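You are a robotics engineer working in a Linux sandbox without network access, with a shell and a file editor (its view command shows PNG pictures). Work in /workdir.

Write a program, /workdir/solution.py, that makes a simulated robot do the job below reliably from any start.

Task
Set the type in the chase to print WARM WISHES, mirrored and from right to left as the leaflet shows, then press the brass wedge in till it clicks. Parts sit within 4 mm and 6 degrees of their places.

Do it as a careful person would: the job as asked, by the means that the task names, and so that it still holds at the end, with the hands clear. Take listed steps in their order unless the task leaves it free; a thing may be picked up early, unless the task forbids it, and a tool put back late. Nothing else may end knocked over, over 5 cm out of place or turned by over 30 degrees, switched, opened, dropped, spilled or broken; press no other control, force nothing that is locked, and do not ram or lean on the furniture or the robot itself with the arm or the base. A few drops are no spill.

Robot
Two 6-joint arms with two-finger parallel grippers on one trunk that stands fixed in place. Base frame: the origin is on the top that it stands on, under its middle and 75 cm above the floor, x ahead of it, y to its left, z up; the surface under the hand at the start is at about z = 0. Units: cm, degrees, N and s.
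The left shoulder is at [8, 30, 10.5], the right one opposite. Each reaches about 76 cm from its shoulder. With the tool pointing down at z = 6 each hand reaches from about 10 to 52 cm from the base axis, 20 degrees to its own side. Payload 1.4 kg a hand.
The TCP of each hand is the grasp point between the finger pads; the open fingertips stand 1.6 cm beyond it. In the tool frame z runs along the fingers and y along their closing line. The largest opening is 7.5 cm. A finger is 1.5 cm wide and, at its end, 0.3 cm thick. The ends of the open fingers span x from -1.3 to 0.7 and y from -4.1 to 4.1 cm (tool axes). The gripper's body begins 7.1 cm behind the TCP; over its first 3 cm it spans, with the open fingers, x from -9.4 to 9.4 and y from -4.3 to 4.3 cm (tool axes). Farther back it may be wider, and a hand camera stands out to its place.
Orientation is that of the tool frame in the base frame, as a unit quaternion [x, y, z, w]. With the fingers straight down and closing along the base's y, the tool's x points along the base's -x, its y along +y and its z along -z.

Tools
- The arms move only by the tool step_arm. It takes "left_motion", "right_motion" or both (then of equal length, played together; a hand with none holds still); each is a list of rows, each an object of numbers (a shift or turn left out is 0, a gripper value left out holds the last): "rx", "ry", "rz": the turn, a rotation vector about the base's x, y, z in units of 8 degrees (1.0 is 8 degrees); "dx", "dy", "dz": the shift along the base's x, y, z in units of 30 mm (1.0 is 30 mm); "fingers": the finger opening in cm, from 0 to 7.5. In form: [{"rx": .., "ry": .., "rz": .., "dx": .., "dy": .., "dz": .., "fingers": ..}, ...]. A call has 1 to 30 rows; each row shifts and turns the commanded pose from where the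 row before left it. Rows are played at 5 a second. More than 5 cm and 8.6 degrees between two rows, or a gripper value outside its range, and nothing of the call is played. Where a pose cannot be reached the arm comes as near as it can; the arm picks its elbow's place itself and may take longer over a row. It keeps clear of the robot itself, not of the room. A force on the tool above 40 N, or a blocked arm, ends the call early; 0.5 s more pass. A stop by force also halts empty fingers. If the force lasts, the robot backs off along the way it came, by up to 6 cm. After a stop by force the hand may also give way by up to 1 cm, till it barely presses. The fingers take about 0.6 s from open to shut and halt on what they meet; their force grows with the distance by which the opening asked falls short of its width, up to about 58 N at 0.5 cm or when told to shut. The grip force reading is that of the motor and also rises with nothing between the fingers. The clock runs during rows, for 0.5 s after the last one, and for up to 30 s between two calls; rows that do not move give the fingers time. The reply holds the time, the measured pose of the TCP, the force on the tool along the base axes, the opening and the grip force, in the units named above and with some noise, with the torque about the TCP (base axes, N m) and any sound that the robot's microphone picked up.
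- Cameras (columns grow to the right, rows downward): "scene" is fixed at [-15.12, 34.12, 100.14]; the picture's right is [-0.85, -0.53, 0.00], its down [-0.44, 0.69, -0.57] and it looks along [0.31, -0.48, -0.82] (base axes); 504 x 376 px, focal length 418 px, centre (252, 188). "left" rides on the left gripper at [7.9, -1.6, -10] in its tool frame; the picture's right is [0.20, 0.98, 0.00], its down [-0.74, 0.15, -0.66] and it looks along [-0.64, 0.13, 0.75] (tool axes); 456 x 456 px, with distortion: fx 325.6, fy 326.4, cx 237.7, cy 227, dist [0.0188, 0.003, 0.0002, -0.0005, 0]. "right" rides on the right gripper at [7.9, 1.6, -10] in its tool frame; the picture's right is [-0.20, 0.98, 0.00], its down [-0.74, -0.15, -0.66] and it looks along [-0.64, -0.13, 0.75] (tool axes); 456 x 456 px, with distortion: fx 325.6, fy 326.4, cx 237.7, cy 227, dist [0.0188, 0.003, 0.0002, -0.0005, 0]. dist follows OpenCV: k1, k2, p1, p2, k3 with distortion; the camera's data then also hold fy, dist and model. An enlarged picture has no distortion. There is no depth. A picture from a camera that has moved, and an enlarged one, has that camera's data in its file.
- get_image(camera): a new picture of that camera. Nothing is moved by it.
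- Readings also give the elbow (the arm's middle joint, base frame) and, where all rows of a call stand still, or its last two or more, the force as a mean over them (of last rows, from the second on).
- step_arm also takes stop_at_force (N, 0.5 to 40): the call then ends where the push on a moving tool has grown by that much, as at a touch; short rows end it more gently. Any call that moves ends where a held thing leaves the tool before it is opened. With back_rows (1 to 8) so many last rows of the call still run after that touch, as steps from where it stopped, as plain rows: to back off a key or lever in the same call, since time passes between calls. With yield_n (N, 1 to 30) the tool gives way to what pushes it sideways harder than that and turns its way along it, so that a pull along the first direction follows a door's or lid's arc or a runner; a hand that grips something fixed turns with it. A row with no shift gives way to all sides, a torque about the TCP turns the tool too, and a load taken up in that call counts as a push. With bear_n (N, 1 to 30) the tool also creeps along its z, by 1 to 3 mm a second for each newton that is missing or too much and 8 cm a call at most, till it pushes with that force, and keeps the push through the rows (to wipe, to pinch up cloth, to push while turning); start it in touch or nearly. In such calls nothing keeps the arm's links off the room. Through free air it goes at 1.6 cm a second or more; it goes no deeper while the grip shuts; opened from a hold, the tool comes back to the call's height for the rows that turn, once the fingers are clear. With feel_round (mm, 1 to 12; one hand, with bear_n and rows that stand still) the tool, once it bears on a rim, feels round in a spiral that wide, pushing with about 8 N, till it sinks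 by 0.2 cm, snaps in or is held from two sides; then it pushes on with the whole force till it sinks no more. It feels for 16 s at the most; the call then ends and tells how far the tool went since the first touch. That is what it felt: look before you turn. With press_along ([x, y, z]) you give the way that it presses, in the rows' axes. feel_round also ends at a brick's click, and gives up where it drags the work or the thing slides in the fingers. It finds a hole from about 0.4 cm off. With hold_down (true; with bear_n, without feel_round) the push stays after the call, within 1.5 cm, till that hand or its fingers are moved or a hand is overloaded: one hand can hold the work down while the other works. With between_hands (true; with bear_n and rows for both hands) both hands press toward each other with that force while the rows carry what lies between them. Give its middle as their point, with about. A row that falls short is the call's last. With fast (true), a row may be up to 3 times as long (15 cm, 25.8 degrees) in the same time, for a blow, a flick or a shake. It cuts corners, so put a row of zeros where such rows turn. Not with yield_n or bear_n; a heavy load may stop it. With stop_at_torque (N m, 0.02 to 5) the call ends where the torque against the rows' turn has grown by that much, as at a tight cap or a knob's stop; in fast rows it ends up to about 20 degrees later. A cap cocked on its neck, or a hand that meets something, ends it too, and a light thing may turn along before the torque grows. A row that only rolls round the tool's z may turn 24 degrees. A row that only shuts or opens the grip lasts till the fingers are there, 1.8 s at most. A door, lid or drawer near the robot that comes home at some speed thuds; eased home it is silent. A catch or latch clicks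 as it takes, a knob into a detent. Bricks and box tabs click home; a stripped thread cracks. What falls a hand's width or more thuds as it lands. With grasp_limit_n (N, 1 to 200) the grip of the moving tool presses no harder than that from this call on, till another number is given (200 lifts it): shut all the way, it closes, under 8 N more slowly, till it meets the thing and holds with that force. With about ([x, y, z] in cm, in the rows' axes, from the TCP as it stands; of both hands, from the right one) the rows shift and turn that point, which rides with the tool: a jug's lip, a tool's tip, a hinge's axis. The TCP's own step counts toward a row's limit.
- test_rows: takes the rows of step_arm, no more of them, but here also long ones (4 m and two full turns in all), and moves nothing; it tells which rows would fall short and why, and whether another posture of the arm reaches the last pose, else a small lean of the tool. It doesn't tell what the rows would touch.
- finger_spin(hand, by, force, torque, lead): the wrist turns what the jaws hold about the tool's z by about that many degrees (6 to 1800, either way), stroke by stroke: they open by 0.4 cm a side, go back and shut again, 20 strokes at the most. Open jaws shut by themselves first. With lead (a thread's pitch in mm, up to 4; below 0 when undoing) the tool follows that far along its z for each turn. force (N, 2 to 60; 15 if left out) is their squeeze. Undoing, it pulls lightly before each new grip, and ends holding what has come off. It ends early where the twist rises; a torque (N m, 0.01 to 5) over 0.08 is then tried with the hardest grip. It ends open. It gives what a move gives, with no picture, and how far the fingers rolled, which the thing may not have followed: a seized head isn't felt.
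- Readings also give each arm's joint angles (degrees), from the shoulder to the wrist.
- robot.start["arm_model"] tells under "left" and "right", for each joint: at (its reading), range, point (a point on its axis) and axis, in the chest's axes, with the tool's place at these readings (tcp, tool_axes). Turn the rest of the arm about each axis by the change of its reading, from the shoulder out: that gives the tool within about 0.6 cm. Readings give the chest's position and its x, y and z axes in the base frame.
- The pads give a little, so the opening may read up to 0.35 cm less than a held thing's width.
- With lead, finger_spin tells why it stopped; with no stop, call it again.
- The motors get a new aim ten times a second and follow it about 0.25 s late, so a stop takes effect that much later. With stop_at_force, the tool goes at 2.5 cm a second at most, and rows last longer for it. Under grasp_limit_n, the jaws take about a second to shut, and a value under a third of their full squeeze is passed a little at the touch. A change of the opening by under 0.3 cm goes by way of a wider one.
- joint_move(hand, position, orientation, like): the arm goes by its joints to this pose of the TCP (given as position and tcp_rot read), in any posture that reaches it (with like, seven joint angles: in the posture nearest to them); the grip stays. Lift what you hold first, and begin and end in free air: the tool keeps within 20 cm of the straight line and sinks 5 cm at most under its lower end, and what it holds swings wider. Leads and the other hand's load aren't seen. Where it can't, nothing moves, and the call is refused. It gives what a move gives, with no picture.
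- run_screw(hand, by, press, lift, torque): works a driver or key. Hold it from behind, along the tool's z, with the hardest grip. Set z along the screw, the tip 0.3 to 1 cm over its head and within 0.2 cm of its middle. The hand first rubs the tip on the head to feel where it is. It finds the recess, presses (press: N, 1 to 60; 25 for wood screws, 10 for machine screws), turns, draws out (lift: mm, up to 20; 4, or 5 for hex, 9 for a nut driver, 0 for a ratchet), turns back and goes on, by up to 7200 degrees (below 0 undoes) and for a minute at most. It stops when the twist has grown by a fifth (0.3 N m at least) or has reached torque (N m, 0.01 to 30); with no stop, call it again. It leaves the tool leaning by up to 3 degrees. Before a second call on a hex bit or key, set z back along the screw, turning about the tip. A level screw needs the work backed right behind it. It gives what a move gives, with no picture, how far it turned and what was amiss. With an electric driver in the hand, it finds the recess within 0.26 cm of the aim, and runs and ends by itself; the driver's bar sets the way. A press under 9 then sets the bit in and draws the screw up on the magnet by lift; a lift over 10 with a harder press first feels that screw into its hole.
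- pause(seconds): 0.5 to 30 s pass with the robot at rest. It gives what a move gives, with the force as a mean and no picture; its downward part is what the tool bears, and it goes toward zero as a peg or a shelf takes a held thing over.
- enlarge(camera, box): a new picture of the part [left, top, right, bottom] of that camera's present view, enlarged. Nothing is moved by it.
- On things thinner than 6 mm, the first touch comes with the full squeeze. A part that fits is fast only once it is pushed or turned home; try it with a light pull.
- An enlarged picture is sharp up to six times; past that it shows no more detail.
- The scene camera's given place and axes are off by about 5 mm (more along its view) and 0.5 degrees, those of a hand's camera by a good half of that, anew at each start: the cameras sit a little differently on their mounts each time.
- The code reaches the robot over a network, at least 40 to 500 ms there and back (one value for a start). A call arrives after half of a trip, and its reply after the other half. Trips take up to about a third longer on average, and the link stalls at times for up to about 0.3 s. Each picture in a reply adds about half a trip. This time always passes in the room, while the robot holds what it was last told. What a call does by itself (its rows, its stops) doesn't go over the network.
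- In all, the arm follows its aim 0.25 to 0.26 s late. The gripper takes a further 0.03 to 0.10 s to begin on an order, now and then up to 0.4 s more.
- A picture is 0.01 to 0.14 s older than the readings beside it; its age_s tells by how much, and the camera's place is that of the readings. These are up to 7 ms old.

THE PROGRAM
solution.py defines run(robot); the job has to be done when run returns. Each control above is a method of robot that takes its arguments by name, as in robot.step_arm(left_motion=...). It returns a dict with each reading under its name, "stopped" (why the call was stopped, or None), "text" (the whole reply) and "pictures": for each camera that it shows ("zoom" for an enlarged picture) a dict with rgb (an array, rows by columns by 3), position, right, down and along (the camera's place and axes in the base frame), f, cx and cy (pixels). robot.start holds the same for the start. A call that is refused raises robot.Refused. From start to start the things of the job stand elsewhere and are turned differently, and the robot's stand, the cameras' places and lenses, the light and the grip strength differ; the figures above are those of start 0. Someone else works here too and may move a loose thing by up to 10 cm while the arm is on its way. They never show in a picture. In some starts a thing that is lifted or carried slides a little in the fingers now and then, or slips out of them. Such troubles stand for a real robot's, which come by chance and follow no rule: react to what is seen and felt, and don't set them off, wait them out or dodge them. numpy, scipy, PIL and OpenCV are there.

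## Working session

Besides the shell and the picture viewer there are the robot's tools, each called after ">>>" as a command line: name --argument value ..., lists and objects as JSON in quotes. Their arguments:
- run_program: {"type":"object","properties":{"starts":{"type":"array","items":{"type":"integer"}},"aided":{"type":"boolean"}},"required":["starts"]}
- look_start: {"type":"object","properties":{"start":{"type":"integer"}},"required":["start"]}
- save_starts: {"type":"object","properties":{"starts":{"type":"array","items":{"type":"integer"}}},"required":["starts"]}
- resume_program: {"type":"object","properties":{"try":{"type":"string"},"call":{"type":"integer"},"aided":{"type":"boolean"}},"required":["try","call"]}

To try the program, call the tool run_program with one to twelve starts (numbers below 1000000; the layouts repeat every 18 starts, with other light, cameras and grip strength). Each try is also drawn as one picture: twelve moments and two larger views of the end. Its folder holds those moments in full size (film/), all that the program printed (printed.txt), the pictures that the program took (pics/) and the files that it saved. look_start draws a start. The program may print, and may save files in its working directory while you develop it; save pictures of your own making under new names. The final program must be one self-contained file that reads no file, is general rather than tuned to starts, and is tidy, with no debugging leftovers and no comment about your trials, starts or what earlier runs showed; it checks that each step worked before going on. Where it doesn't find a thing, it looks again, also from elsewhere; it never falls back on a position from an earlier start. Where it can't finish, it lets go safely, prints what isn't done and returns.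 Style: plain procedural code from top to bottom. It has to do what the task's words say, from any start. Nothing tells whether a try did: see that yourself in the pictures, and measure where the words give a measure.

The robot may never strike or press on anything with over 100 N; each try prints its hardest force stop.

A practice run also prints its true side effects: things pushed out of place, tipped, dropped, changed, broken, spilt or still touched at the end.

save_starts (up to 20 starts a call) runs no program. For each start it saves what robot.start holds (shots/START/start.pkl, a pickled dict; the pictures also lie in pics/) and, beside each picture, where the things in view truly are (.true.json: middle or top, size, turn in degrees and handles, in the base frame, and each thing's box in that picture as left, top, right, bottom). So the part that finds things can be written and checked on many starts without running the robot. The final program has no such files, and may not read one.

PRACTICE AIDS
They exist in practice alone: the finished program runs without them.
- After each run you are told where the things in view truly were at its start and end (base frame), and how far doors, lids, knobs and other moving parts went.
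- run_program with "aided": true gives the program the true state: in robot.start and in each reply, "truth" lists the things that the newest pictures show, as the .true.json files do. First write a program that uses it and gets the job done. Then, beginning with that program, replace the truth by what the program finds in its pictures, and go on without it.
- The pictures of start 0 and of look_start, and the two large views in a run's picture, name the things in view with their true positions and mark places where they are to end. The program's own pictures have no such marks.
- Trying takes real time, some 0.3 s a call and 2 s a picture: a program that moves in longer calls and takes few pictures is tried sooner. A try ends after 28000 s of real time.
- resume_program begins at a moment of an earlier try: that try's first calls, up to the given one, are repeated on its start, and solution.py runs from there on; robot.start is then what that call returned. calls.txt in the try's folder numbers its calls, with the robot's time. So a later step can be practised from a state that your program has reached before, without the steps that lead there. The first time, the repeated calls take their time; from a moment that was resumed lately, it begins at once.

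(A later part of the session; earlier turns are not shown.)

```bash
cd /workdir && cat src/e_know.py src/f_plan.py
```

```text
# ---------------------------------------------------------------- what is known of the table

def new_job(robot):
    """All that the program knows. The line holds the kinds and poses, in the chase's frame, of the blocks set."""
    job = {"robot": robot, "now": robot.start, "wood tones": {}, "sightings": [], "things": [], "chase": None,
           "shunned": [], "lost at": None, "heading": None, "leeway": 0.0, "heard": []}
    job.update({name: np.zeros(CORE.shape, bool) for name in ("table", "wood", "searched")})
    job.update({hand: arm_from(robot.start, hand) for hand in HANDS})
    set_line(job, [])
    measure_room(job)
    return job


def place_of(thing):
    return middle_of(thing["kind"], thing["pose"])


def apart(first, second):
    return np.linalg.norm((first - second)[..., :2], axis=-1)


def forget(job, thing):
    job["things"] = [other for other in job["things"] if other is not thing]


def over_chase(job, points, margin=0.0):
    if job["chase"] is None:
        return np.zeros(np.shape(points)[:-1], bool)
    return (np.abs(carry(inverse(job["chase"]["pose"]), points)[..., :2]) < np.add(PLATE, margin)).all(-1)


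def measure_room(job):
    """Whatever large area has not been seen to be table counts as a wall."""
    unseen = ~(job["table"] | CORE | over_chase(job, CELLS, 1.5))
    tall = cv2.morphologyEx(unseen.astype(np.uint8), cv2.MORPH_OPEN, np.ones((int(8 / PITCH) + 1,) * 2))
    job["room"] = PITCH * (cv2.distanceTransform(1 - tall, cv2.DIST_L2, 5) - cv2.distanceTransform(tall, cv2.DIST_L2, 5))


def is_calibrated(job, camera):
    return camera == "scene" or any(seen["camera"] == camera for seen in job["sightings"])


def chart(job, view):
    """Enter in the map the wood and the trays that a picture shows, short of their far borders."""
    sight = table_in_sight(view, slant=64 if view["camera"] == "scene" else 55)
    wood, tray = (sample(view, layer, CELLS) > 0.6 for layer in ("wood", "tray"))
    beyond = sum(sample(view, layer, CELLS + 0.7 * Z) for layer in ("wood", "tray")) > 0.6
    table = cv2.morphologyEx(((wood | tray) & beyond & sight).astype(np.uint8), cv2.MORPH_OPEN, np.ones((3, 3)))
    labels = cv2.connectedComponents(table)[1]
    joined = np.isin(labels, labels[(job["table"] | CORE) & (table > 0)])
    job["table"] |= joined
    job["wood"] |= joined & wood
    measure_room(job)


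def record(job, found, before=None):
    """Turn a fit into a thing. Near sights of upright things are kept to learn the arms' errors from."""
    view = found["view"]
    thing = {key: found[key] for key in ("kind", "pose", "score")}
    thing.update({key: view[key] for key in ("camera", "joints", "read")})
    thing.update(local=inverse(view["pose"]) @ found["pose"], scale=scale_at(view, found["pose"][:3, 3]),
                 sure=found["sure"] if "sure" in found else is_sure(found), before=before, looks=0)
    if view["camera"] != "scene" and thing["sure"] and tilt(thing["pose"]) < 12 and (
            found["sight"] > 0.45 if thing["kind"] == CHASE else thing["scale"] > 15):
        job["sightings"].append(thing)
    return thing


def sighted_poses(job, things):
    cameras = np.array([thing["read"] for thing in things])
    for hand in HANDS:
        own = [index for index, thing in enumerate(things) if thing["camera"] == hand]
        if own:
            joints = np.array([things[index]["joints"] for index in own])
            cameras[own] = placed_camera(job, {"camera": hand, "read": cameras[own], "joints": joints})
    return cameras @ np.array([thing["local"] for thing in things])


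def calibrate(job, hand):
    """Find the errors of the joint readings with which things stand level on the table and stay where they were."""
    arm, seen = job[hand], [thing for thing in job["sightings"] if thing["camera"] == hand][-60:]
    if not seen:
        return
    earlier = [thing["before"] or thing for thing in seen]
    cm, degrees = np.array([(0.15 + 4 / thing["scale"], 0.6 if thing["kind"] == CHASE else 0.5 + 30 / thing["scale"])
                            for thing in seen]).T
    earlier_cm = np.array([1.5 if thing["camera"] == "scene" else 0.15 + 4 / thing["scale"] for thing in earlier])

    def misses(slack):
        arm["slack"] = slack
        poses, before = sighted_poses(job, seen), sighted_poses(job, earlier)
        turned = np.degrees(np.cross(before[:, :3, 0], poses[:, :3, 0])[:, 2])
        return np.r_[slack / [1.2, 1.5, 1.5, 2, 2, 3], (poses[:, 2, 3] - 0.1) / (cm + 0.1), turned / (degrees + 0.5),
                     (np.degrees(poses[:, :2, 2]).T / degrees).ravel(),
                     ((poses - before)[:, :3, 3].T / np.hypot(cm, earlier_cm)).ravel()]

    arm["slack"] = least_squares(misses, arm["slack"], loss="soft_l1", max_nfev=12).x
    for thing in job["things"] + [job["chase"]]:
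        if thing and thing["camera"] == hand:
            thing["pose"] = sighted_poses(job, [thing])[0]


def calibrate_lens(job, hand):
    """Find where the camera sits on the hand, from the open fingertips in its picture."""
    view = look(job, hand)
    view.update(pose=job[hand]["given_lens"], clear=np.ones_like(view["clear"]))
    found = fit(view, FINGERS, np.eye(4), np.full(6, 0.3), np.eye(4))
    if found and found["body"] > 0.72:
        job[hand]["lens"] = inverse(found["pose"]) @ job[hand]["given_lens"]
        return True
    return False


def set_line(job, line):
    job["line"] = line
    SHAPES[CHASE] = filled_chase(line)


def sight_chase(job, view, reach, load=()):
    """Find the chase again, within reach of where it was. Returns whether it is there."""
    old = job["chase"]["pose"]
    starts, spread = [old], np.repeat([min(reach, 0.45), min(2.5 * reach, 1.3)], 3)
    if reach > 0.5:
        turns = old @ spin(Z, np.arange(-3 * reach, 3.1 * reach, 1.5))
        starts += [pose for _, _, pose in guesses(view, {CHASE: turns}, carry(old, 1.3 * Z), reach, 0.25)[:3]]
    others = [(pose, low - 0.15, high + 0.25) for pose, low, high in load]
    nearest = shift(np.clip(carry(inverse(old), tool_in(job, view)[:3, 3])[0], -10, 10), 0, FLOOR)
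    fits = filter(None, [fit(view, CHASE, pose, spread, pose @ nearest, others, 0.07) for pose in starts])
    found = max(fits, key=lambda item: item["score"] - 1.5 * apart(item["pose"][:3, 3], old[:3, 3]), default=None)
    say("   chase", reach, f2(found), found and difference(inverse(old) @ found["pose"], np.eye(4)))
    if found is None or found["body"] < 0.52 or found["sight"] < 0.12:
        return False
    job["chase"] = record(job, {**found, "sure": True}, job["chase"])
    return True


def in_line(job, points, margin):
    """Which points are at the blocks already set, or at the brass inlay."""
    if job["chase"] is None:
        return np.zeros(np.shape(points)[:-1], bool)
    local = carry(inverse(job["chase"]["pose"]), points)
    end = min([pose[0, 3] - WIDTH[kind] / 2 for kind, pose in job["line"]], default=np.inf)
    along = (local[..., 0] > end) | (local[..., 0] < INLAY + 0.5)
    return along & (np.abs(local[..., 1]) < CHANNEL[1] + margin) & over_chase(job, points)


def inherit(job, found):
    """Take a fit for the known thing of its kind that is nearest, if it has not been moved."""
    twins = [thing for thing in job["things"] if thing["kind"] == found["kind"] and thing["sure"]]
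    known = min(twins, key=lambda thing: apart(place_of(thing), place_of(found)), default=None)
    if known is None or apart(place_of(known), place_of(found)) > 3.5:
        return None
    turned = Rotation.from_matrix((inverse(known["pose"]) @ found["pose"])[:3, :3]).as_rotvec(degrees=True)
    if found["kind"] in (*"I*ONSH", WEDGE) and abs(turned[2]) > 160:
        if found["kind"] in "SH" and known["scale"] < 25:
            return None
        found["pose"] = found["pose"] @ spin(Z, 180)
    return known if np.linalg.norm(difference(known["pose"], found["pose"])[3:]) < 15 else None


def notice(job, view):
    """Bring the map and the things up to date with a picture."""
    read_colours(job, view)
    if is_calibrated(job, view["camera"]):
        chart(job, view)
    if job["chase"] and job["chase"]["sure"]:
        if (table_in_sight(view, slant=50) & over_chase(job, CELLS)).sum() * PITCH ** 2 > 110 and view["camera"] != "scene":
            sight_chase(job, view, 3)
    else:
        spots = ([job["chase"]["pose"][:3, 3]] if job["chase"] else []) + grey_spots(view)
        for found in filter(None, (find_chase(view, spot, 9, job["heading"]) for spot in spots)):
            job["chase"] = record(job, found)
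            break
    scales = view["f"] / np.linalg.norm(CELLS - eye_of(view), axis=-1)
    sight = table_in_sight(view, CELLS + 1.5 * Z, 62) & (scales > 6)
    where = sight & (job["room"] > -6) & (CELLS[..., 0] > -8) & ~in_line(job, CELLS, 0.6)
    tan, fresh = view["tan"].copy(), []
    for _ in range(20):
        spot = next_spot(view, tan, where)
        if spot is None:
            break
        found = recognise(view, spot)
        if found and (is_sure(found) or found["body"] > 0.66 and found["tan"] > 0.6):
            tan[silhouette(view, found["kind"], found["pose"], 0.4)] = 0
            if not in_line(job, place_of(found), 0.2) and all(apart(place_of(found), place_of(new)) > 1 for new in fresh):
                fresh.append(record(job, found, inherit(job, found)))
        cv2.circle(tan, project(view, spot).astype(int).tolist(), int(1.3 * scale_at(view, spot)), 0, -1)
    plain = cv2.erode((sight & table_in_sight(view, slant=55)).astype(np.uint8), np.ones((int(4 / PITCH) + 1,) * 2)) > 0
    job["searched"] |= plain
    any_tan = cv2.GaussianBlur(sample(view, "tan", CELLS + 1.5 * Z), (0, 0), 1.2 / PITCH) > 0.1
    for old in list(job["things"]):
        place = place_of(old)
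        near = [new for new in fresh if new["before"] is old or apart(place_of(new), place) < 1.6
                or new["kind"] == old["kind"] and apart(place_of(new), place) < 3.5]
        if any(new["sure"] or not old["sure"] for new in near) or on_map(plain & ~any_tan, place):
            forget(job, old)
            for new in near:
                new["looks"] = old["looks"]
        else:
            fresh = [new for new in fresh if not any(new is other for other in near)]
    job["things"] = [thing for thing in job["things"] + fresh if not in_line(job, place_of(thing), 0.2)]


def survey(job):
    """Go over the table with the scene camera."""
    whole = look(job, "scene")
    notice(job, whole)
    for x, y in product((12, 42), (-20, -52, 12, 40)):
        point = np.array([x, y, 0.0])
        if (table_in_sight(whole) & (apart(CELLS, point) < 15) & (job["room"] > 0)).sum() > 150:
            notice(job, look(job, "scene", point, 38))


def glance(job, hand, point, span):
    """Look at a point from where the hand is."""
    known = is_calibrated(job, hand)
    view = look(job, hand, point, span)
    notice(job, view)
    calibrate(job, hand)
    if is_calibrated(job, hand) and not known:
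        chart(job, {**view, "pose": placed_camera(job, view)})


def inspect(job, point, hands=HANDS, distance=20.0, span=16.0, **wishes):
    """Look at a point with a hand's camera. Returns whether one could."""
    hand = aim(job, hands, point, distance, **wishes)
    if hand:
        glance(job, hand, point, span)
    return hand is not None


def oversee(job, point, span):
    """Look at a point with the scene camera, with the arms out of its way. Returns whether it is in that picture."""
    lens = job["robot"].start["pictures"]["scene"]
    pixel = project({"pose": camera_of(lens), "f": lens["f"], "centre": (lens["cx"], lens["cy"])}, point)
    if (pixel < 8).any() or (pixel > np.array(lens["rgb"].shape[1::-1]) - 8).any():
        return False
    for hand in HANDS:
        step_aside(job, hand, np.linspace(point, (point + lens["position"]) / 2, 16), np.zeros(16))
    notice(job, look(job, "scene", point, span))
    return True


def search(job, near, radius=200.0, from_above=True):
    """Look at one more part of the table that has not been searched, near a point. Returns whether there was one."""
    reach = np.minimum(*(apart(CELLS, job[hand]["points"][0]) for hand in HANDS))
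    left = ~job["searched"] & (reach > 6) & (reach < 62) & (CELLS[..., 0] > -3) & (job["room"] > -5)
    left &= (apart(CELLS, near) < radius) & (apart(CELLS, np.zeros(3)) > 7)
    worth = cv2.GaussianBlur((left * np.where(job["room"] > 0, 1, 0.4)).astype(np.float32), (0, 0), 3 / PITCH)
    worth *= left * (worth > 0.12) / (1 + apart(CELLS, near) / 15)
    if worth.max() <= 0:
        return False
    point = CELLS[np.unravel_index(worth.argmax(), worth.shape)]
    say("   search", point)
    if not (from_above and oversee(job, point, 34) and on_map(job["searched"], point)):
        inspect(job, point, distance=27, span=60, slant=22)
    job["searched"] |= apart(CELLS, point) < 4
    return True


def lose(job, point):
    """Note that a part has got away near a point, so that the table around it is searched again."""
    job["searched"] &= apart(CELLS, point) > 15
    job["lost at"] = point * (X + Y)


def examine(job, thing):
    """Look at a thing from near: from above, and then from its sides in turn. One that is not there is forgotten."""
    place, turn = place_of(thing), thing["looks"] % 5
    level = thing["pose"][:3, np.abs(thing["pose"][2, :3]).argmin()]
    toward = spin(Z, np.degrees(np.arctan2(level[1], level[0])) % 90 + 90 * turn)[:3, 0]
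    thing["looks"] += 1
    near = inspect(job, place, **({"slant": 45, "toward": toward} if turn and not thing["sure"] else {}))
    if not near:
        oversee(job, place, 20)
    if any(other is thing for other in job["things"]) and (near and not thing["sure"] or thing["looks"] > 2):
        forget(job, thing)
    if thing["sure"] and not any(other["kind"] == thing["kind"] and apart(place_of(other), place) < 4 for other in job["things"]):
        lose(job, place)


def take_for_hidden(job, thing, kind):
    """Try whether a block that shows no glyph from any side is of this kind, lying on its face."""
    place = place_of(thing)
    thing["looks"] += 1
    hand = aim(job, HANDS, place, 20, slant=30)
    if hand:
        view = look(job, hand, place, 12)
        read_colours(job, view)
        found, best = identify(view, place, [kind], UPRIGHT @ spin(X, 180)), recognise(view, place)
        say("   hidden", f2(found, ("sight", "body", "score", "tan")), f2(best))
        if found and best and not is_sure(best) and found["body"] > 0.66 and found["score"] > best["score"] - 1.5:
            forget(job, thing)
            job["things"].append({**record(job, found), "sure": True})


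def locate(job, kind):
    """A thing of this kind, seen from near if that can be done. The table is searched three times for it."""
    rounds = 0
    for _ in range(150):
        alike = [place_of(thing) for thing in job["things"] if thing["kind"] == kind]
        near = job["lost at"] if job["lost at"] is not None else (alike + [job["chase"]["pose"][:3, 3]])[0]
        on_table = [thing for thing in job["things"] if on_map(job["room"], place_of(thing)) > 0]
        sure = [thing for thing in on_table if thing["sure"] and thing["kind"] == kind]
        unsure = sorted((thing for thing in on_table if not thing["sure"] and thing["looks"] < 6), key=lambda thing: (
            thing["looks"] > 0, thing["kind"] != kind, apart(place_of(thing), near) / 10 - thing["score"]))
        likely = [thing for thing in unsure if thing["looks"] == 0 or thing["scale"] > 15 and thing["score"] > 2.5 and thing["looks"] < 5]
        if sure:
            thing = min(sure, key=lambda item: item["looks"] / 3 - min(item["score"], 6))
            if thing["scale"] > 15 and (thing["camera"] != "scene" or thing["looks"]) or thing["looks"] > 1:
                return thing
            say("   examine", kind, place_of(thing), thing["score"], thing["scale"])
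            examine(job, thing)
        elif likely:
            say("   examine unsure", likely[0]["kind"], place_of(likely[0]), likely[0]["score"], likely[0]["looks"])
            examine(job, likely[0])
        elif any(thing["looks"] == 5 and thing["scale"] > 15 for thing in unsure) and job["lost at"] is not None:
            take_for_hidden(job, next(thing for thing in unsure if thing["looks"] == 5 and thing["scale"] > 15), kind)
        elif search(job, near, from_above=rounds != 1):
            continue
        elif unsure:
            say("   examine unsure", unsure[0]["kind"], place_of(unsure[0]), unsure[0]["score"], unsure[0]["looks"])
            take_for_hidden(job, unsure[0], kind) if unsure[0]["looks"] == 5 else examine(job, unsure[0])
        elif rounds < 2:
            rounds += 1
            job["searched"][:] = False
            job["things"] = [thing for thing in on_table if thing["sure"]]
        else:
            break
    raise Stuck(f"no part {kind} is to be found")


def locate_chase(job, hands=HANDS):
    """Find the chase, and see from above which end is which."""
    for attempt in range(16):
        if job["chase"] is None:
            if not search(job, np.array([28.0, 0, 0]) if job["lost at"] is None else job["lost at"]):
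                job["searched"][:] = False
            continue
        old = job["chase"]
        old["sure"] = False
        inspect(job, old["pose"][:3, 3], hands, distance=30, span=45, slant=15 + 10 * (attempt % 3))
        if job["chase"]["sure"]:
            job["heading"] = heading(job["chase"]["pose"])
            return
        if job["chase"] is old and attempt % 2:
            lose(job, old["pose"][:3, 3])
            job["chase"] = None
        hands = HANDS
    raise Stuck("the chase is not to be found")


# ---------------------------------------------------------------- choosing grips and places

FACES = np.array([np.eye(4), spin(Y, 90), spin(Y, -90), spin(X, 90), spin(X, -90), spin(X, 180)])
TURNS_TO_GO = (0, 1, 1, 1, 1, 2)
LEANS = (0, 14, -12, 26, -24, 36, -31, 43)
HOVER, SPREAD = 6.0, 1.7


def face_of(pose):
    """Which of the six ways to lie is nearest to a pose; 0 is upright."""
    return int(np.argmax(FACES[:, 2, :3] @ pose[2, :3]))


def levelled(kind, pose):
    """A thing's pose without the small tilt and depth that are only errors of sight."""
    up = pose[:3, :3] @ FACES[face_of(pose), 2, :3]
    if up[2] < np.cos(np.radians(9)):
        return pose
    turn = offset(np.r_[0, 0, 0, np.degrees(np.cross(up, Z))]) @ pose
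    flat = resting(kind, turn, middle_of(kind, pose))
    return raised(flat, max(0.0, (middle_of(kind, pose) - middle_of(kind, flat))[2]))


def grips_on(kind, face):
    """The ways to grip a thing that lies on a face.

    A grip for the line closes across the block's depth, stays above the rails and off the block before it.
    """
    grips = []
    for quarter, lean in product(range(4), LEANS):
        stand = resting(kind, spin(Z, 90 * quarter) @ FACES[face], np.zeros(3))
        long, thick, high = np.abs(stand[:3, :3]) @ np.minimum(SHAPES[kind]["size"], WEDGE_TOP if kind == WEDGE else [9, 9, BODY])
        tool = spin(Y, 180 - lean)
        finger = carry(tool, FINGER_EDGE)[:, ::2]
        tip = high - 0.85 if face == 0 else max(0.3, high / 2 - 0.5)
        place = np.array([0, tip - finger[:, 1].min()])
        pad = cv2.intersectConvexConvex(np.float32(finger + place), np.float32(ring(9, high, 0)[:, :2]))[1][:, 0]
        place[0] = -(pad[:, 0].mean() if face == 0 else finger[1:4:2, 0].mean())
        for_line = face == 0 and quarter % 2 == 0
        if for_line and kind != WEDGE:
            place[0] -= stand[0, 0] * max(0, ((pad[:, 0] + place[0]) * stand[0, 0]).max() - long / 2 + 0.1)
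        area = cv2.intersectConvexConvex(np.float32(finger + place), np.float32(ring(long / 2, high, 0)[:, :2]))[0]
        if area > 0.4:
            tool = shift(place[0], 0, place[1]) @ tool
            flipped = face_of(spin(Y, 90 * np.sign(lean)) @ stand) if abs(lean) > 30 else face
            grips.append({"kind": kind, "in_hand": inverse(tool) @ stand, "width": thick, "lean": lean, "face": face,
                          "flipped": flipped if TURNS_TO_GO[flipped] < TURNS_TO_GO[face] else None,
                          "for_line": for_line, "cost": abs(lean) / 20 + 4 * max(0, 1 - area)})
    return grips


def obstacles(job, point, but=None):
    """The boxes of all that lies near a point."""
    things = [(thing["kind"], thing["pose"]) for thing in job["things"] if thing is not but and (thing["sure"] or thing["scale"] > 15)]
    things = [(kind, levelled(kind, pose)) for kind, pose in things if apart(pose[:3, 3], point).min() < 18]
    return [box for kind, pose in things + [(CHASE, job["chase"]["pose"])] for box in boxes_of(kind, pose)]


def reach_cost(job, hand, tools, width, boxes, lift=0.0):
    """How awkward it is to bring the hand down to each of these poses; infinite where it cannot be done."""
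    arm, cost = job[hand], np.full(len(tools), np.inf)
    gaps = table_gap(job, hand, raised(tools, lift), width, boxes)
    good = np.flatnonzero((gaps > 0.02) & (carry(tools, FINGER_EDGE)[..., 2].min(1) > 0.15)
                          & (apart(tools[:, :3, 3], arm["points"][0]) < 68))
    cost[good] = 2 * np.clip(0.6 - gaps[good], 0, 1)
    for height in (0, HOVER):
        if len(good):
            joints, spare = joints_for(arm, raised(tools[good], height))
            room = room_gap(job, hand, joints, width, other_arm=False)
            cost[good] += np.clip(14 - spare, 0, 14) / 6 + np.clip(3 - room, 0, 3) ** 2 / 4
            cost[good[(spare < 3) | (room < 0.2)]] = np.inf
            good = good[np.isfinite(cost[good])]
    for shunned_hand, tool in job["shunned"]:
        alike = (np.abs(tools[:, :3, 3] - tool[:3, 3]).max(1) < 2) & (np.abs(tools - tool)[:, :3, :3].max((1, 2)) < 0.15)
        cost[alike] += 10 * (shunned_hand == hand)
    return cost


def line_end(job):
    """Where the line would end if it were tight."""
    return CHANNEL[0] - sum(WIDTH[kind] for kind, _ in job["line"])


def slots_for(job, kind):
    """Where the next part goes, in the chase's frame; the wedge may go either way round."""
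    slot = shift(line_end(job) - WIDTH[kind] / 2 - EASE[len(job["line"])], 0, FLOOR)
    return [slot, slot @ spin(Z, 180)] if kind == WEDGE else [slot]


def entry_of(kind, slot):
    """Where a part goes down between the rails: clear of the part before it and of the far end."""
    behind = slot[0, 3] - WIDTH[kind] / 2 + CHANNEL[0]
    return slot if kind == WEDGE else shift(-min(1.2, behind / 2)) @ slot


def line_grips(job, kind):
    """The grips with which a part can be set into its slot, each with its hand, its slot and its cost."""
    grips = []
    for hand, slot in product(HANDS, slots_for(job, kind)):
        options = [grip for grip in grips_on(kind, 0) if grip["for_line"]]
        poses = job["chase"]["pose"] @ entry_of(kind, slot)
        tools = np.array([poses @ inverse(grip["in_hand"]) for grip in options])
        costs = reach_cost(job, hand, tools, DEPTH + 0.8, obstacles(job, poses[:3, 3]), 0.35)
        grips += [{**grip, "hand": hand, "slot": slot, "cost": grip["cost"] + cost}
                  for grip, cost in zip(options, costs) if cost < np.inf]
    if kind in "I*":
        grips += [{**grip, "in_hand": grip["in_hand"] @ spin(Z, 180), "slot": grip["slot"] @ spin(Z, 180)} for grip in grips]
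    return grips


def any_grips(kind, face):
    return [{**grip, "hand": hand} for hand in HANDS for grip in grips_on(kind, face)]


def grip_costs(job, grips, poses, boxes):
    """For each grip and each pose of the thing, the cost of holding it so."""
    return np.array([grip["cost"] + reach_cost(job, grip["hand"], poses @ inverse(grip["in_hand"]), grip["width"] + SPREAD, boxes)
                     for grip in grips]).reshape(len(grips), len(poses))


def free_spots(job, near):
    """Points on bare wood with room around them, the ones nearest to a point first."""
    bare = cv2.distanceTransform(job["wood"].astype(np.uint8), cv2.DIST_L2, 5) * PITCH
    free = (bare > 2.5) & (job["room"] > 8) & ~over_chase(job, CELLS, 4.5)
    for thing in job["things"]:
        free &= apart(CELLS, place_of(thing)) > 6.5
    reach = [apart(CELLS, job[hand]["points"][0]) for hand in HANDS]
    cost = apart(CELLS, near) + 2 * np.abs(np.minimum(*reach) - 31) + np.clip(np.maximum(*reach) - 45, 0, 12)
    cost[~free] = np.inf
    spots = []
    while len(spots) < 12 and cost.min() < np.inf:
        spots.append(CELLS[np.unravel_index(cost.argmin(), cost.shape)])
        cost[apart(CELLS, spots[-1]) < 5] = np.inf
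    return np.array(spots)


def plan_move(job, thing):
    """The next move for a thing as (grip, pose to put it down in), or None. The pose is None for the line.

    A thing that cannot go into the line at once is put where it lies better, and turned toward upright.
    """
    kind = thing["kind"]
    pose, place = levelled(kind, thing["pose"]), place_of(thing)
    face, boxes = face_of(pose), obstacles(job, place, thing)
    to_line = line_grips(job, kind)
    if face == 0 and to_line:
        costs = grip_costs(job, to_line, pose[None], boxes)[:, 0]
        if costs.min() < 9:
            return to_line[costs.argmin()], None
    grips = any_grips(kind, face)
    costs = grip_costs(job, grips, pose[None], boxes)[:, 0]
    spots = free_spots(job, (place + job["chase"]["pose"][:3, 3]) / 2)
    if not len(spots):
        return None
    spots = np.repeat(spots, 12, axis=0)
    turns, boxes = spin(Z, np.arange(len(spots)) * 30.0), obstacles(job, spots, thing)
    onward, best = {}, (np.inf, None)
    for rank, index in enumerate(np.argsort(costs)[:np.isfinite(costs).sum()]):
        grip = grips[index]
        ends = [(face, 0)] * (rank < 8) + [(grip["flipped"], short) for short in (0, 7, 13, 19) if grip["flipped"] is not None]
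        for end, short in ends:
            if end not in onward:
                useful = to_line if end == 0 else [item for item in any_grips(kind, end) if item["flipped"] is not None]
                later = grip_costs(job, useful, resting(kind, turns @ FACES[end], spots), boxes)
                onward[end] = 25 * TURNS_TO_GO[end] + later.min(0, initial=15)
            lag = spin(grip["in_hand"][1, :3], -short * np.sign(grip["lean"]))
            puts = resting(kind, turns @ FACES[end] @ lag, spots)
            total = (costs[index] + short / 3 + onward[end] + np.arange(len(spots)) / 150
                     + grip_costs(job, [grip], puts, boxes)[0])
            if total.min() < best[0]:
                best = total.min(), (grip, puts[total.argmin()])
    return best[1]
```

```bash
cd /workdir && cat src/c_view.py src/dev.py prog.py; cat sm.sh; cat ed.py; cat mk.sh
```

```text
# ---------------------------------------------------------------- pictures

def project(view, points):
    local = (np.asarray(points) - view["pose"][:3, 3]) @ view["pose"][:3, :3]
    return np.clip(local[..., :2] / np.maximum(local[..., 2:], 0.01) * view["f"] + view["centre"], -9999, 9999)


def sample(view, layer, points):
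    """A layer of the picture where a grid of points appears in it; 0 outside the picture."""
    return cv2.remap(view[layer], project(view, points).astype(np.float32), None, cv2.INTER_LINEAR)


def eye_of(view):
    return view["pose"][:3, 3]


def scale_at(view, point):
    """Pixels to the cm."""
    return view["f"] / max((point - eye_of(view)) @ view["pose"][:3, 2], 1.0)


def finger_corners(width, side):
    profile = ((0.75, TIP + 0.15, 0.4), (-0.8, TIP + 0.15, 0.4), (0.8, -5.5, 2.6), (-9.4, -5.5, 2.6))
    return np.array([(x, side * (width / 2 + y), z) for x, z, thick in profile for y in (-0.08, thick)])


def tool_in(job, view):
    """The true pose of the tool whose camera took a picture."""
    return view["pose"] @ inverse(job[view["camera"]]["lens"])


def clear_of_robot(job, view, fingers=(1, -1)):
    """A layer that is 0 where the robot is in the picture and 1 elsewhere."""
    clear = np.ones(view["tone"].shape[:2], np.float32)
    balls = [MAST_BALLS]
    for hand in HANDS:
        balls.append(np.column_stack(balls_now(job, hand))[:10 if hand == view["camera"] else None])
        if hand == view["camera"]:
            palm = np.array(list(product((1.2, -9.4), (-6.5, 6.5), (-6.7, -7))))
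            for corners in [palm] + [finger_corners(opening(job, hand), side) for side in fingers]:
                pixels = project(view, carry(tool_in(job, view), corners))
                cv2.fillConvexPoly(clear, cv2.convexHull(pixels.astype(np.int32)), 0)
    for ball in np.vstack(balls):
        if (ball[:3] - eye_of(view)) @ view["pose"][:3, 2] > ball[3]:
            middle = project(view, ball[:3]).astype(int).tolist()
            cv2.circle(clear, middle, int(ball[3] * scale_at(view, ball[:3])), 0, -1)
    return clear


def placed_camera(job, view):
    """Where the camera truly was for a picture, as far as the arm's errors are known by now."""
    if view["camera"] == "scene":
        return view["read"]
    arm = job[view["camera"]]
    return correction(arm, view["joints"]) @ view["read"] @ inverse(arm["given_lens"]) @ arm["lens"]


def view_of(job, camera, picture):
    """A picture with its camera's data. Its tone holds the log of red, and how warm and how yellow each pixel is."""
    logs = cv2.GaussianBlur(np.log(picture["rgb"].astype(np.float32) + 12), (0, 0), 0.8)
    view = {"camera": camera, "read": camera_of(picture), "f": picture["f"],
            "centre": np.array([picture["cx"], picture["cy"]]) - 0.5,
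            "joints": None if camera == "scene" else read_joints(job, camera),
            "tone": logs @ np.float32([[1, 1, -0.6], [0, 0, 1], [0, -1, -0.4]])}
    view["pose"] = placed_camera(job, view)
    view["clear"] = clear_of_robot(job, view)
    return view


def look(job, camera, point=None, span=None):
    """Take a picture without distortion: the whole view, or one that is span cm wide around a point."""
    lens = job["robot"].start["pictures"][camera]
    size = np.array(lens["rgb"].shape[1::-1])
    middle, half = size / 2, size / 2
    if point is not None:
        pose = camera_of(lens) if camera == "scene" else true_pose(job, camera) @ job[camera]["lens"]
        whole = {"pose": pose, "f": lens["f"], "centre": (lens["cx"], lens["cy"])}
        half = half * np.clip(span * scale_at(whole, point) / size.min(), 1 / 6, 1)
        middle = np.clip(project(whole, point), half, size - half)
    box = np.r_[middle - half, middle + half].astype(int).tolist()
    return view_of(job, camera, job["robot"].enlarge(camera=camera, box=box)["pictures"]["zoom"])


def viewpoints(job, hand, point, distance, slant=15.0, toward=None):
    """Tool poses that have point in the free half of the hand's picture, with their costs, best first.

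    The camera should be about this far away, look this many degrees off the vertical, and look along toward.
    """
    arm = job[hand]
    yaw, lean, ahead, stretch = np.array(list(product(
        range(0, 360, 20), (-25, -12, 0, 15, 30, 45), (20, 32), (0.8, 1, 1.25, 1.6)))).T
    poses = spin(Z, yaw) @ spin(Y, 180 - lean)
    sight = (poses @ arm["lens"] @ spin(X, 41 - ahead))[:, :3, 2]
    eyes = point - sight * (distance * stretch)[:, None]
    poses[:, :3, 3] = eyes - poses[:, :3, :3] @ arm["lens"][:3, 3]
    joints, spare = joints_for(arm, poses)
    cost = (np.abs(np.degrees(np.arccos(-sight[:, 2])) - slant) / 15 + 4 * np.abs(np.log(stretch))
            + np.abs(joints - true_joints(job, hand)).max(1) / 120 + np.abs(lean) / 60)
    if toward is not None:
        cost += 3 * (1 - unit(sight[:, :2]) @ toward[:2])
    good = np.flatnonzero(spare > 4)
    if len(good):
        rays = point + np.linspace(0.1, 0.8, 8)[:, None] * (eyes[good] - point)[:, None]
        own, radii = outline(arm, joints[good], WIDE_OPEN)
        hidden = np.minimum(gap_between(rays, np.zeros(8), own[:, :10], radii[:10]),
                            gap_between(rays, np.zeros(8), MAST_BALLS[:, :3], MAST_BALLS[:, 3]))
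        cost[good] += np.clip(2 - hidden, 0, 4) * 2
        good = good[cruise_gap(job, hand, joints[good], False) > 1.2 + job["leeway"]]
    return [(cost[index], hand, poses[index]) for index in good[np.argsort(cost[good])]]


def aim(job, hands, point, distance, **wishes):
    """Bring one of these hands' cameras to bear on a point. Returns that hand, or None."""
    options = [option for hand in hands for option in viewpoints(job, hand, point, distance, **wishes)[:3]]
    for _, hand, pose in sorted(options, key=lambda option: option[0]):
        make_way(job, hand, pose)
        if travel(job, hand, pose, None if job[hand]["held"] else WIDE_OPEN):
            return hand
    return None



# ======== development only
import pickle, time, traceback, sys
np.set_printoptions(precision=2, suppress=True, linewidth=200)
LOG = []
OUT = open('out.txt', 'w')
def say(*a): print(*a, file=OUT, flush=True)
class Spy:
    def __init__(s, r): s.r = r; s.start = r.start; s.Refused = r.Refused; s.n = 0; s.last = r.start; s.truth = r.start.get('truth')
    def __getattr__(s, name):
        def call(**k):
            out = getattr(s.r, name)(**k); s.n += 1
            if out.get('pictures'): s.truth = out.get('truth')
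            if 'clock' in out and 'right_position' in out: s.last = out
            LOG.append(dict(n=s.n, call=name, args=k, out=out, read={a: b for a, b in s.last.items() if a != 'pictures'}))
            if out.get('stopped') or name != 'test_rows' and any(w in out['text'] for w in ('reach', 'heard', 'short')):
                say('   #', s.n, name, out.get('stopped'), [l for l in out['text'].split('\n') if any(w in l for w in ('reach', 'heard', 'short'))])
            return out
        return call
def dump(robot, **k): pickle.dump(dict(start=robot.start, log=LOG, fits=FITS, lines=LINES, **k), open('log.pkl', 'wb'))
def truth(job, name=None):
    t = job['robot'].truth or []
    t = t['things'] if isinstance(t, dict) else t
    return [x for x in t if name is None or name in x['name']]
def kind_of(name):
    if name.startswith('letter'): return name.split()[1].upper()
    return {'snowflake block':'*','brass wedge':WEDGE,'type chase':CHASE}.get(name)
def true_line(job):
    c = truth(job, 'chase')
    if not c: return 'no truth'
    c = c[0]; inv = inverse(shift(*c['centre']) @ spin(Z, c['yaw']) @ shift(z=-0.9)); out = f"chase {c['centre']} {c['yaw']}: "
    for x in truth(job):
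        p = carry(inv, np.array(x['centre'])); k = kind_of(x['name'])
        if k and k != CHASE and abs(p[0]) < 13 and abs(p[1]) < 4: out += f" {k}({p[0]:.1f},{p[1]:.1f},{p[2]:.1f},y{(x['yaw']-c['yaw']+180)%360-180:.0f},t{x['tilt']})"
    return out
FITS = []
_fit = fit
def fit(view, kind, pose, spread, axes, others=(), faint=0.04):
    r = _fit(view, kind, pose, spread, axes, others, faint)
    if sys._getframe(1).f_code.co_name.startswith(('sight','seat')) or sys._getframe(2).f_code.co_name.startswith('sight'):
        inv = inverse(view['pose'])
        FITS.append(dict(n=max(l['n'] for l in LOG if l['out'].get('pictures')), kind=kind, cam=view['pose'], prior=pose, spread=spread, axes=axes, others=others, res=r and {k: v for k, v in r.items() if k != 'view'}))
    return r
def f2(found, keys=('sight','body','ink','score')): return found and ' '.join('%s %.2f' % (k, found[k]) for k in keys)
_set_line = set_line
LINES = []
def set_line(job, line): LINES.append((len(LOG), line)); _set_line(job, line)
def run(robot):
    robot=Spy(robot); t0=time.time(); job=new_job(robot)
    try: work(job)
    except Exception as e: say(traceback.format_exc()); print('CRASH',repr(e))
    dump(robot,job={k:v for k,v in job.items() if k not in('robot',)}); print(round(time.time()-t0))
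for d in runs/$1*; do echo "${d#runs/}:"; grep -E "=====|MISSED|TRUE|failed|#|Stuck:|Error|no |SLIP|PRESS|unsure|search|hidden|LINE" $d/out.txt | awk '/TRUE/{l=$0;next} /=====/{printf "%s%s%s%s ", $2,substr($4,1,1),$5,($0~/True/?"":">put"); next} /search/{printf "s";next} /unsure/{printf "u"; next} /MISSED/{printf "MISS ";next} /no plan/{printf "NOPLAN ";next} /the other arm/{printf "o";next} /robot.s body/{printf "b";next} /hover failed/{printf "HOVER ";next} /pick failed/{printf "PICK ";next} /set failed/{printf "SET ";next} /heard: snap/&&/#/{printf "SNAP ";next} {gsub(/ +/," "); printf "{%s} ", substr($0,1,110)}END{print ""; gsub(/,y0|,t0|,2\.0|,-?0\.[01]/,"",l); print l}' | cut -c1-900; done
def sub(f,a,b,n=1):
    s=open('/workdir/src/'+f).read(); assert s.count(a)>=1,(f,a); assert n!=1 or s.count(a)==1,(f,a,s.count(a)); open('/workdir/src/'+f,'w').write(s.replace(a,b))
def cut(f,start,end,new):
    s=open('/workdir/src/'+f).read(); i=s.index(start); j=s.index(end,i+1) if end else len(s); open('/workdir/src/'+f,'w').write(s[:i]+new+s[j:])
cat src/[a-z]_*.py src/dev.py prog.py > solution.py; python -c "import ast;ast.parse(open('solution.py').read())"
```

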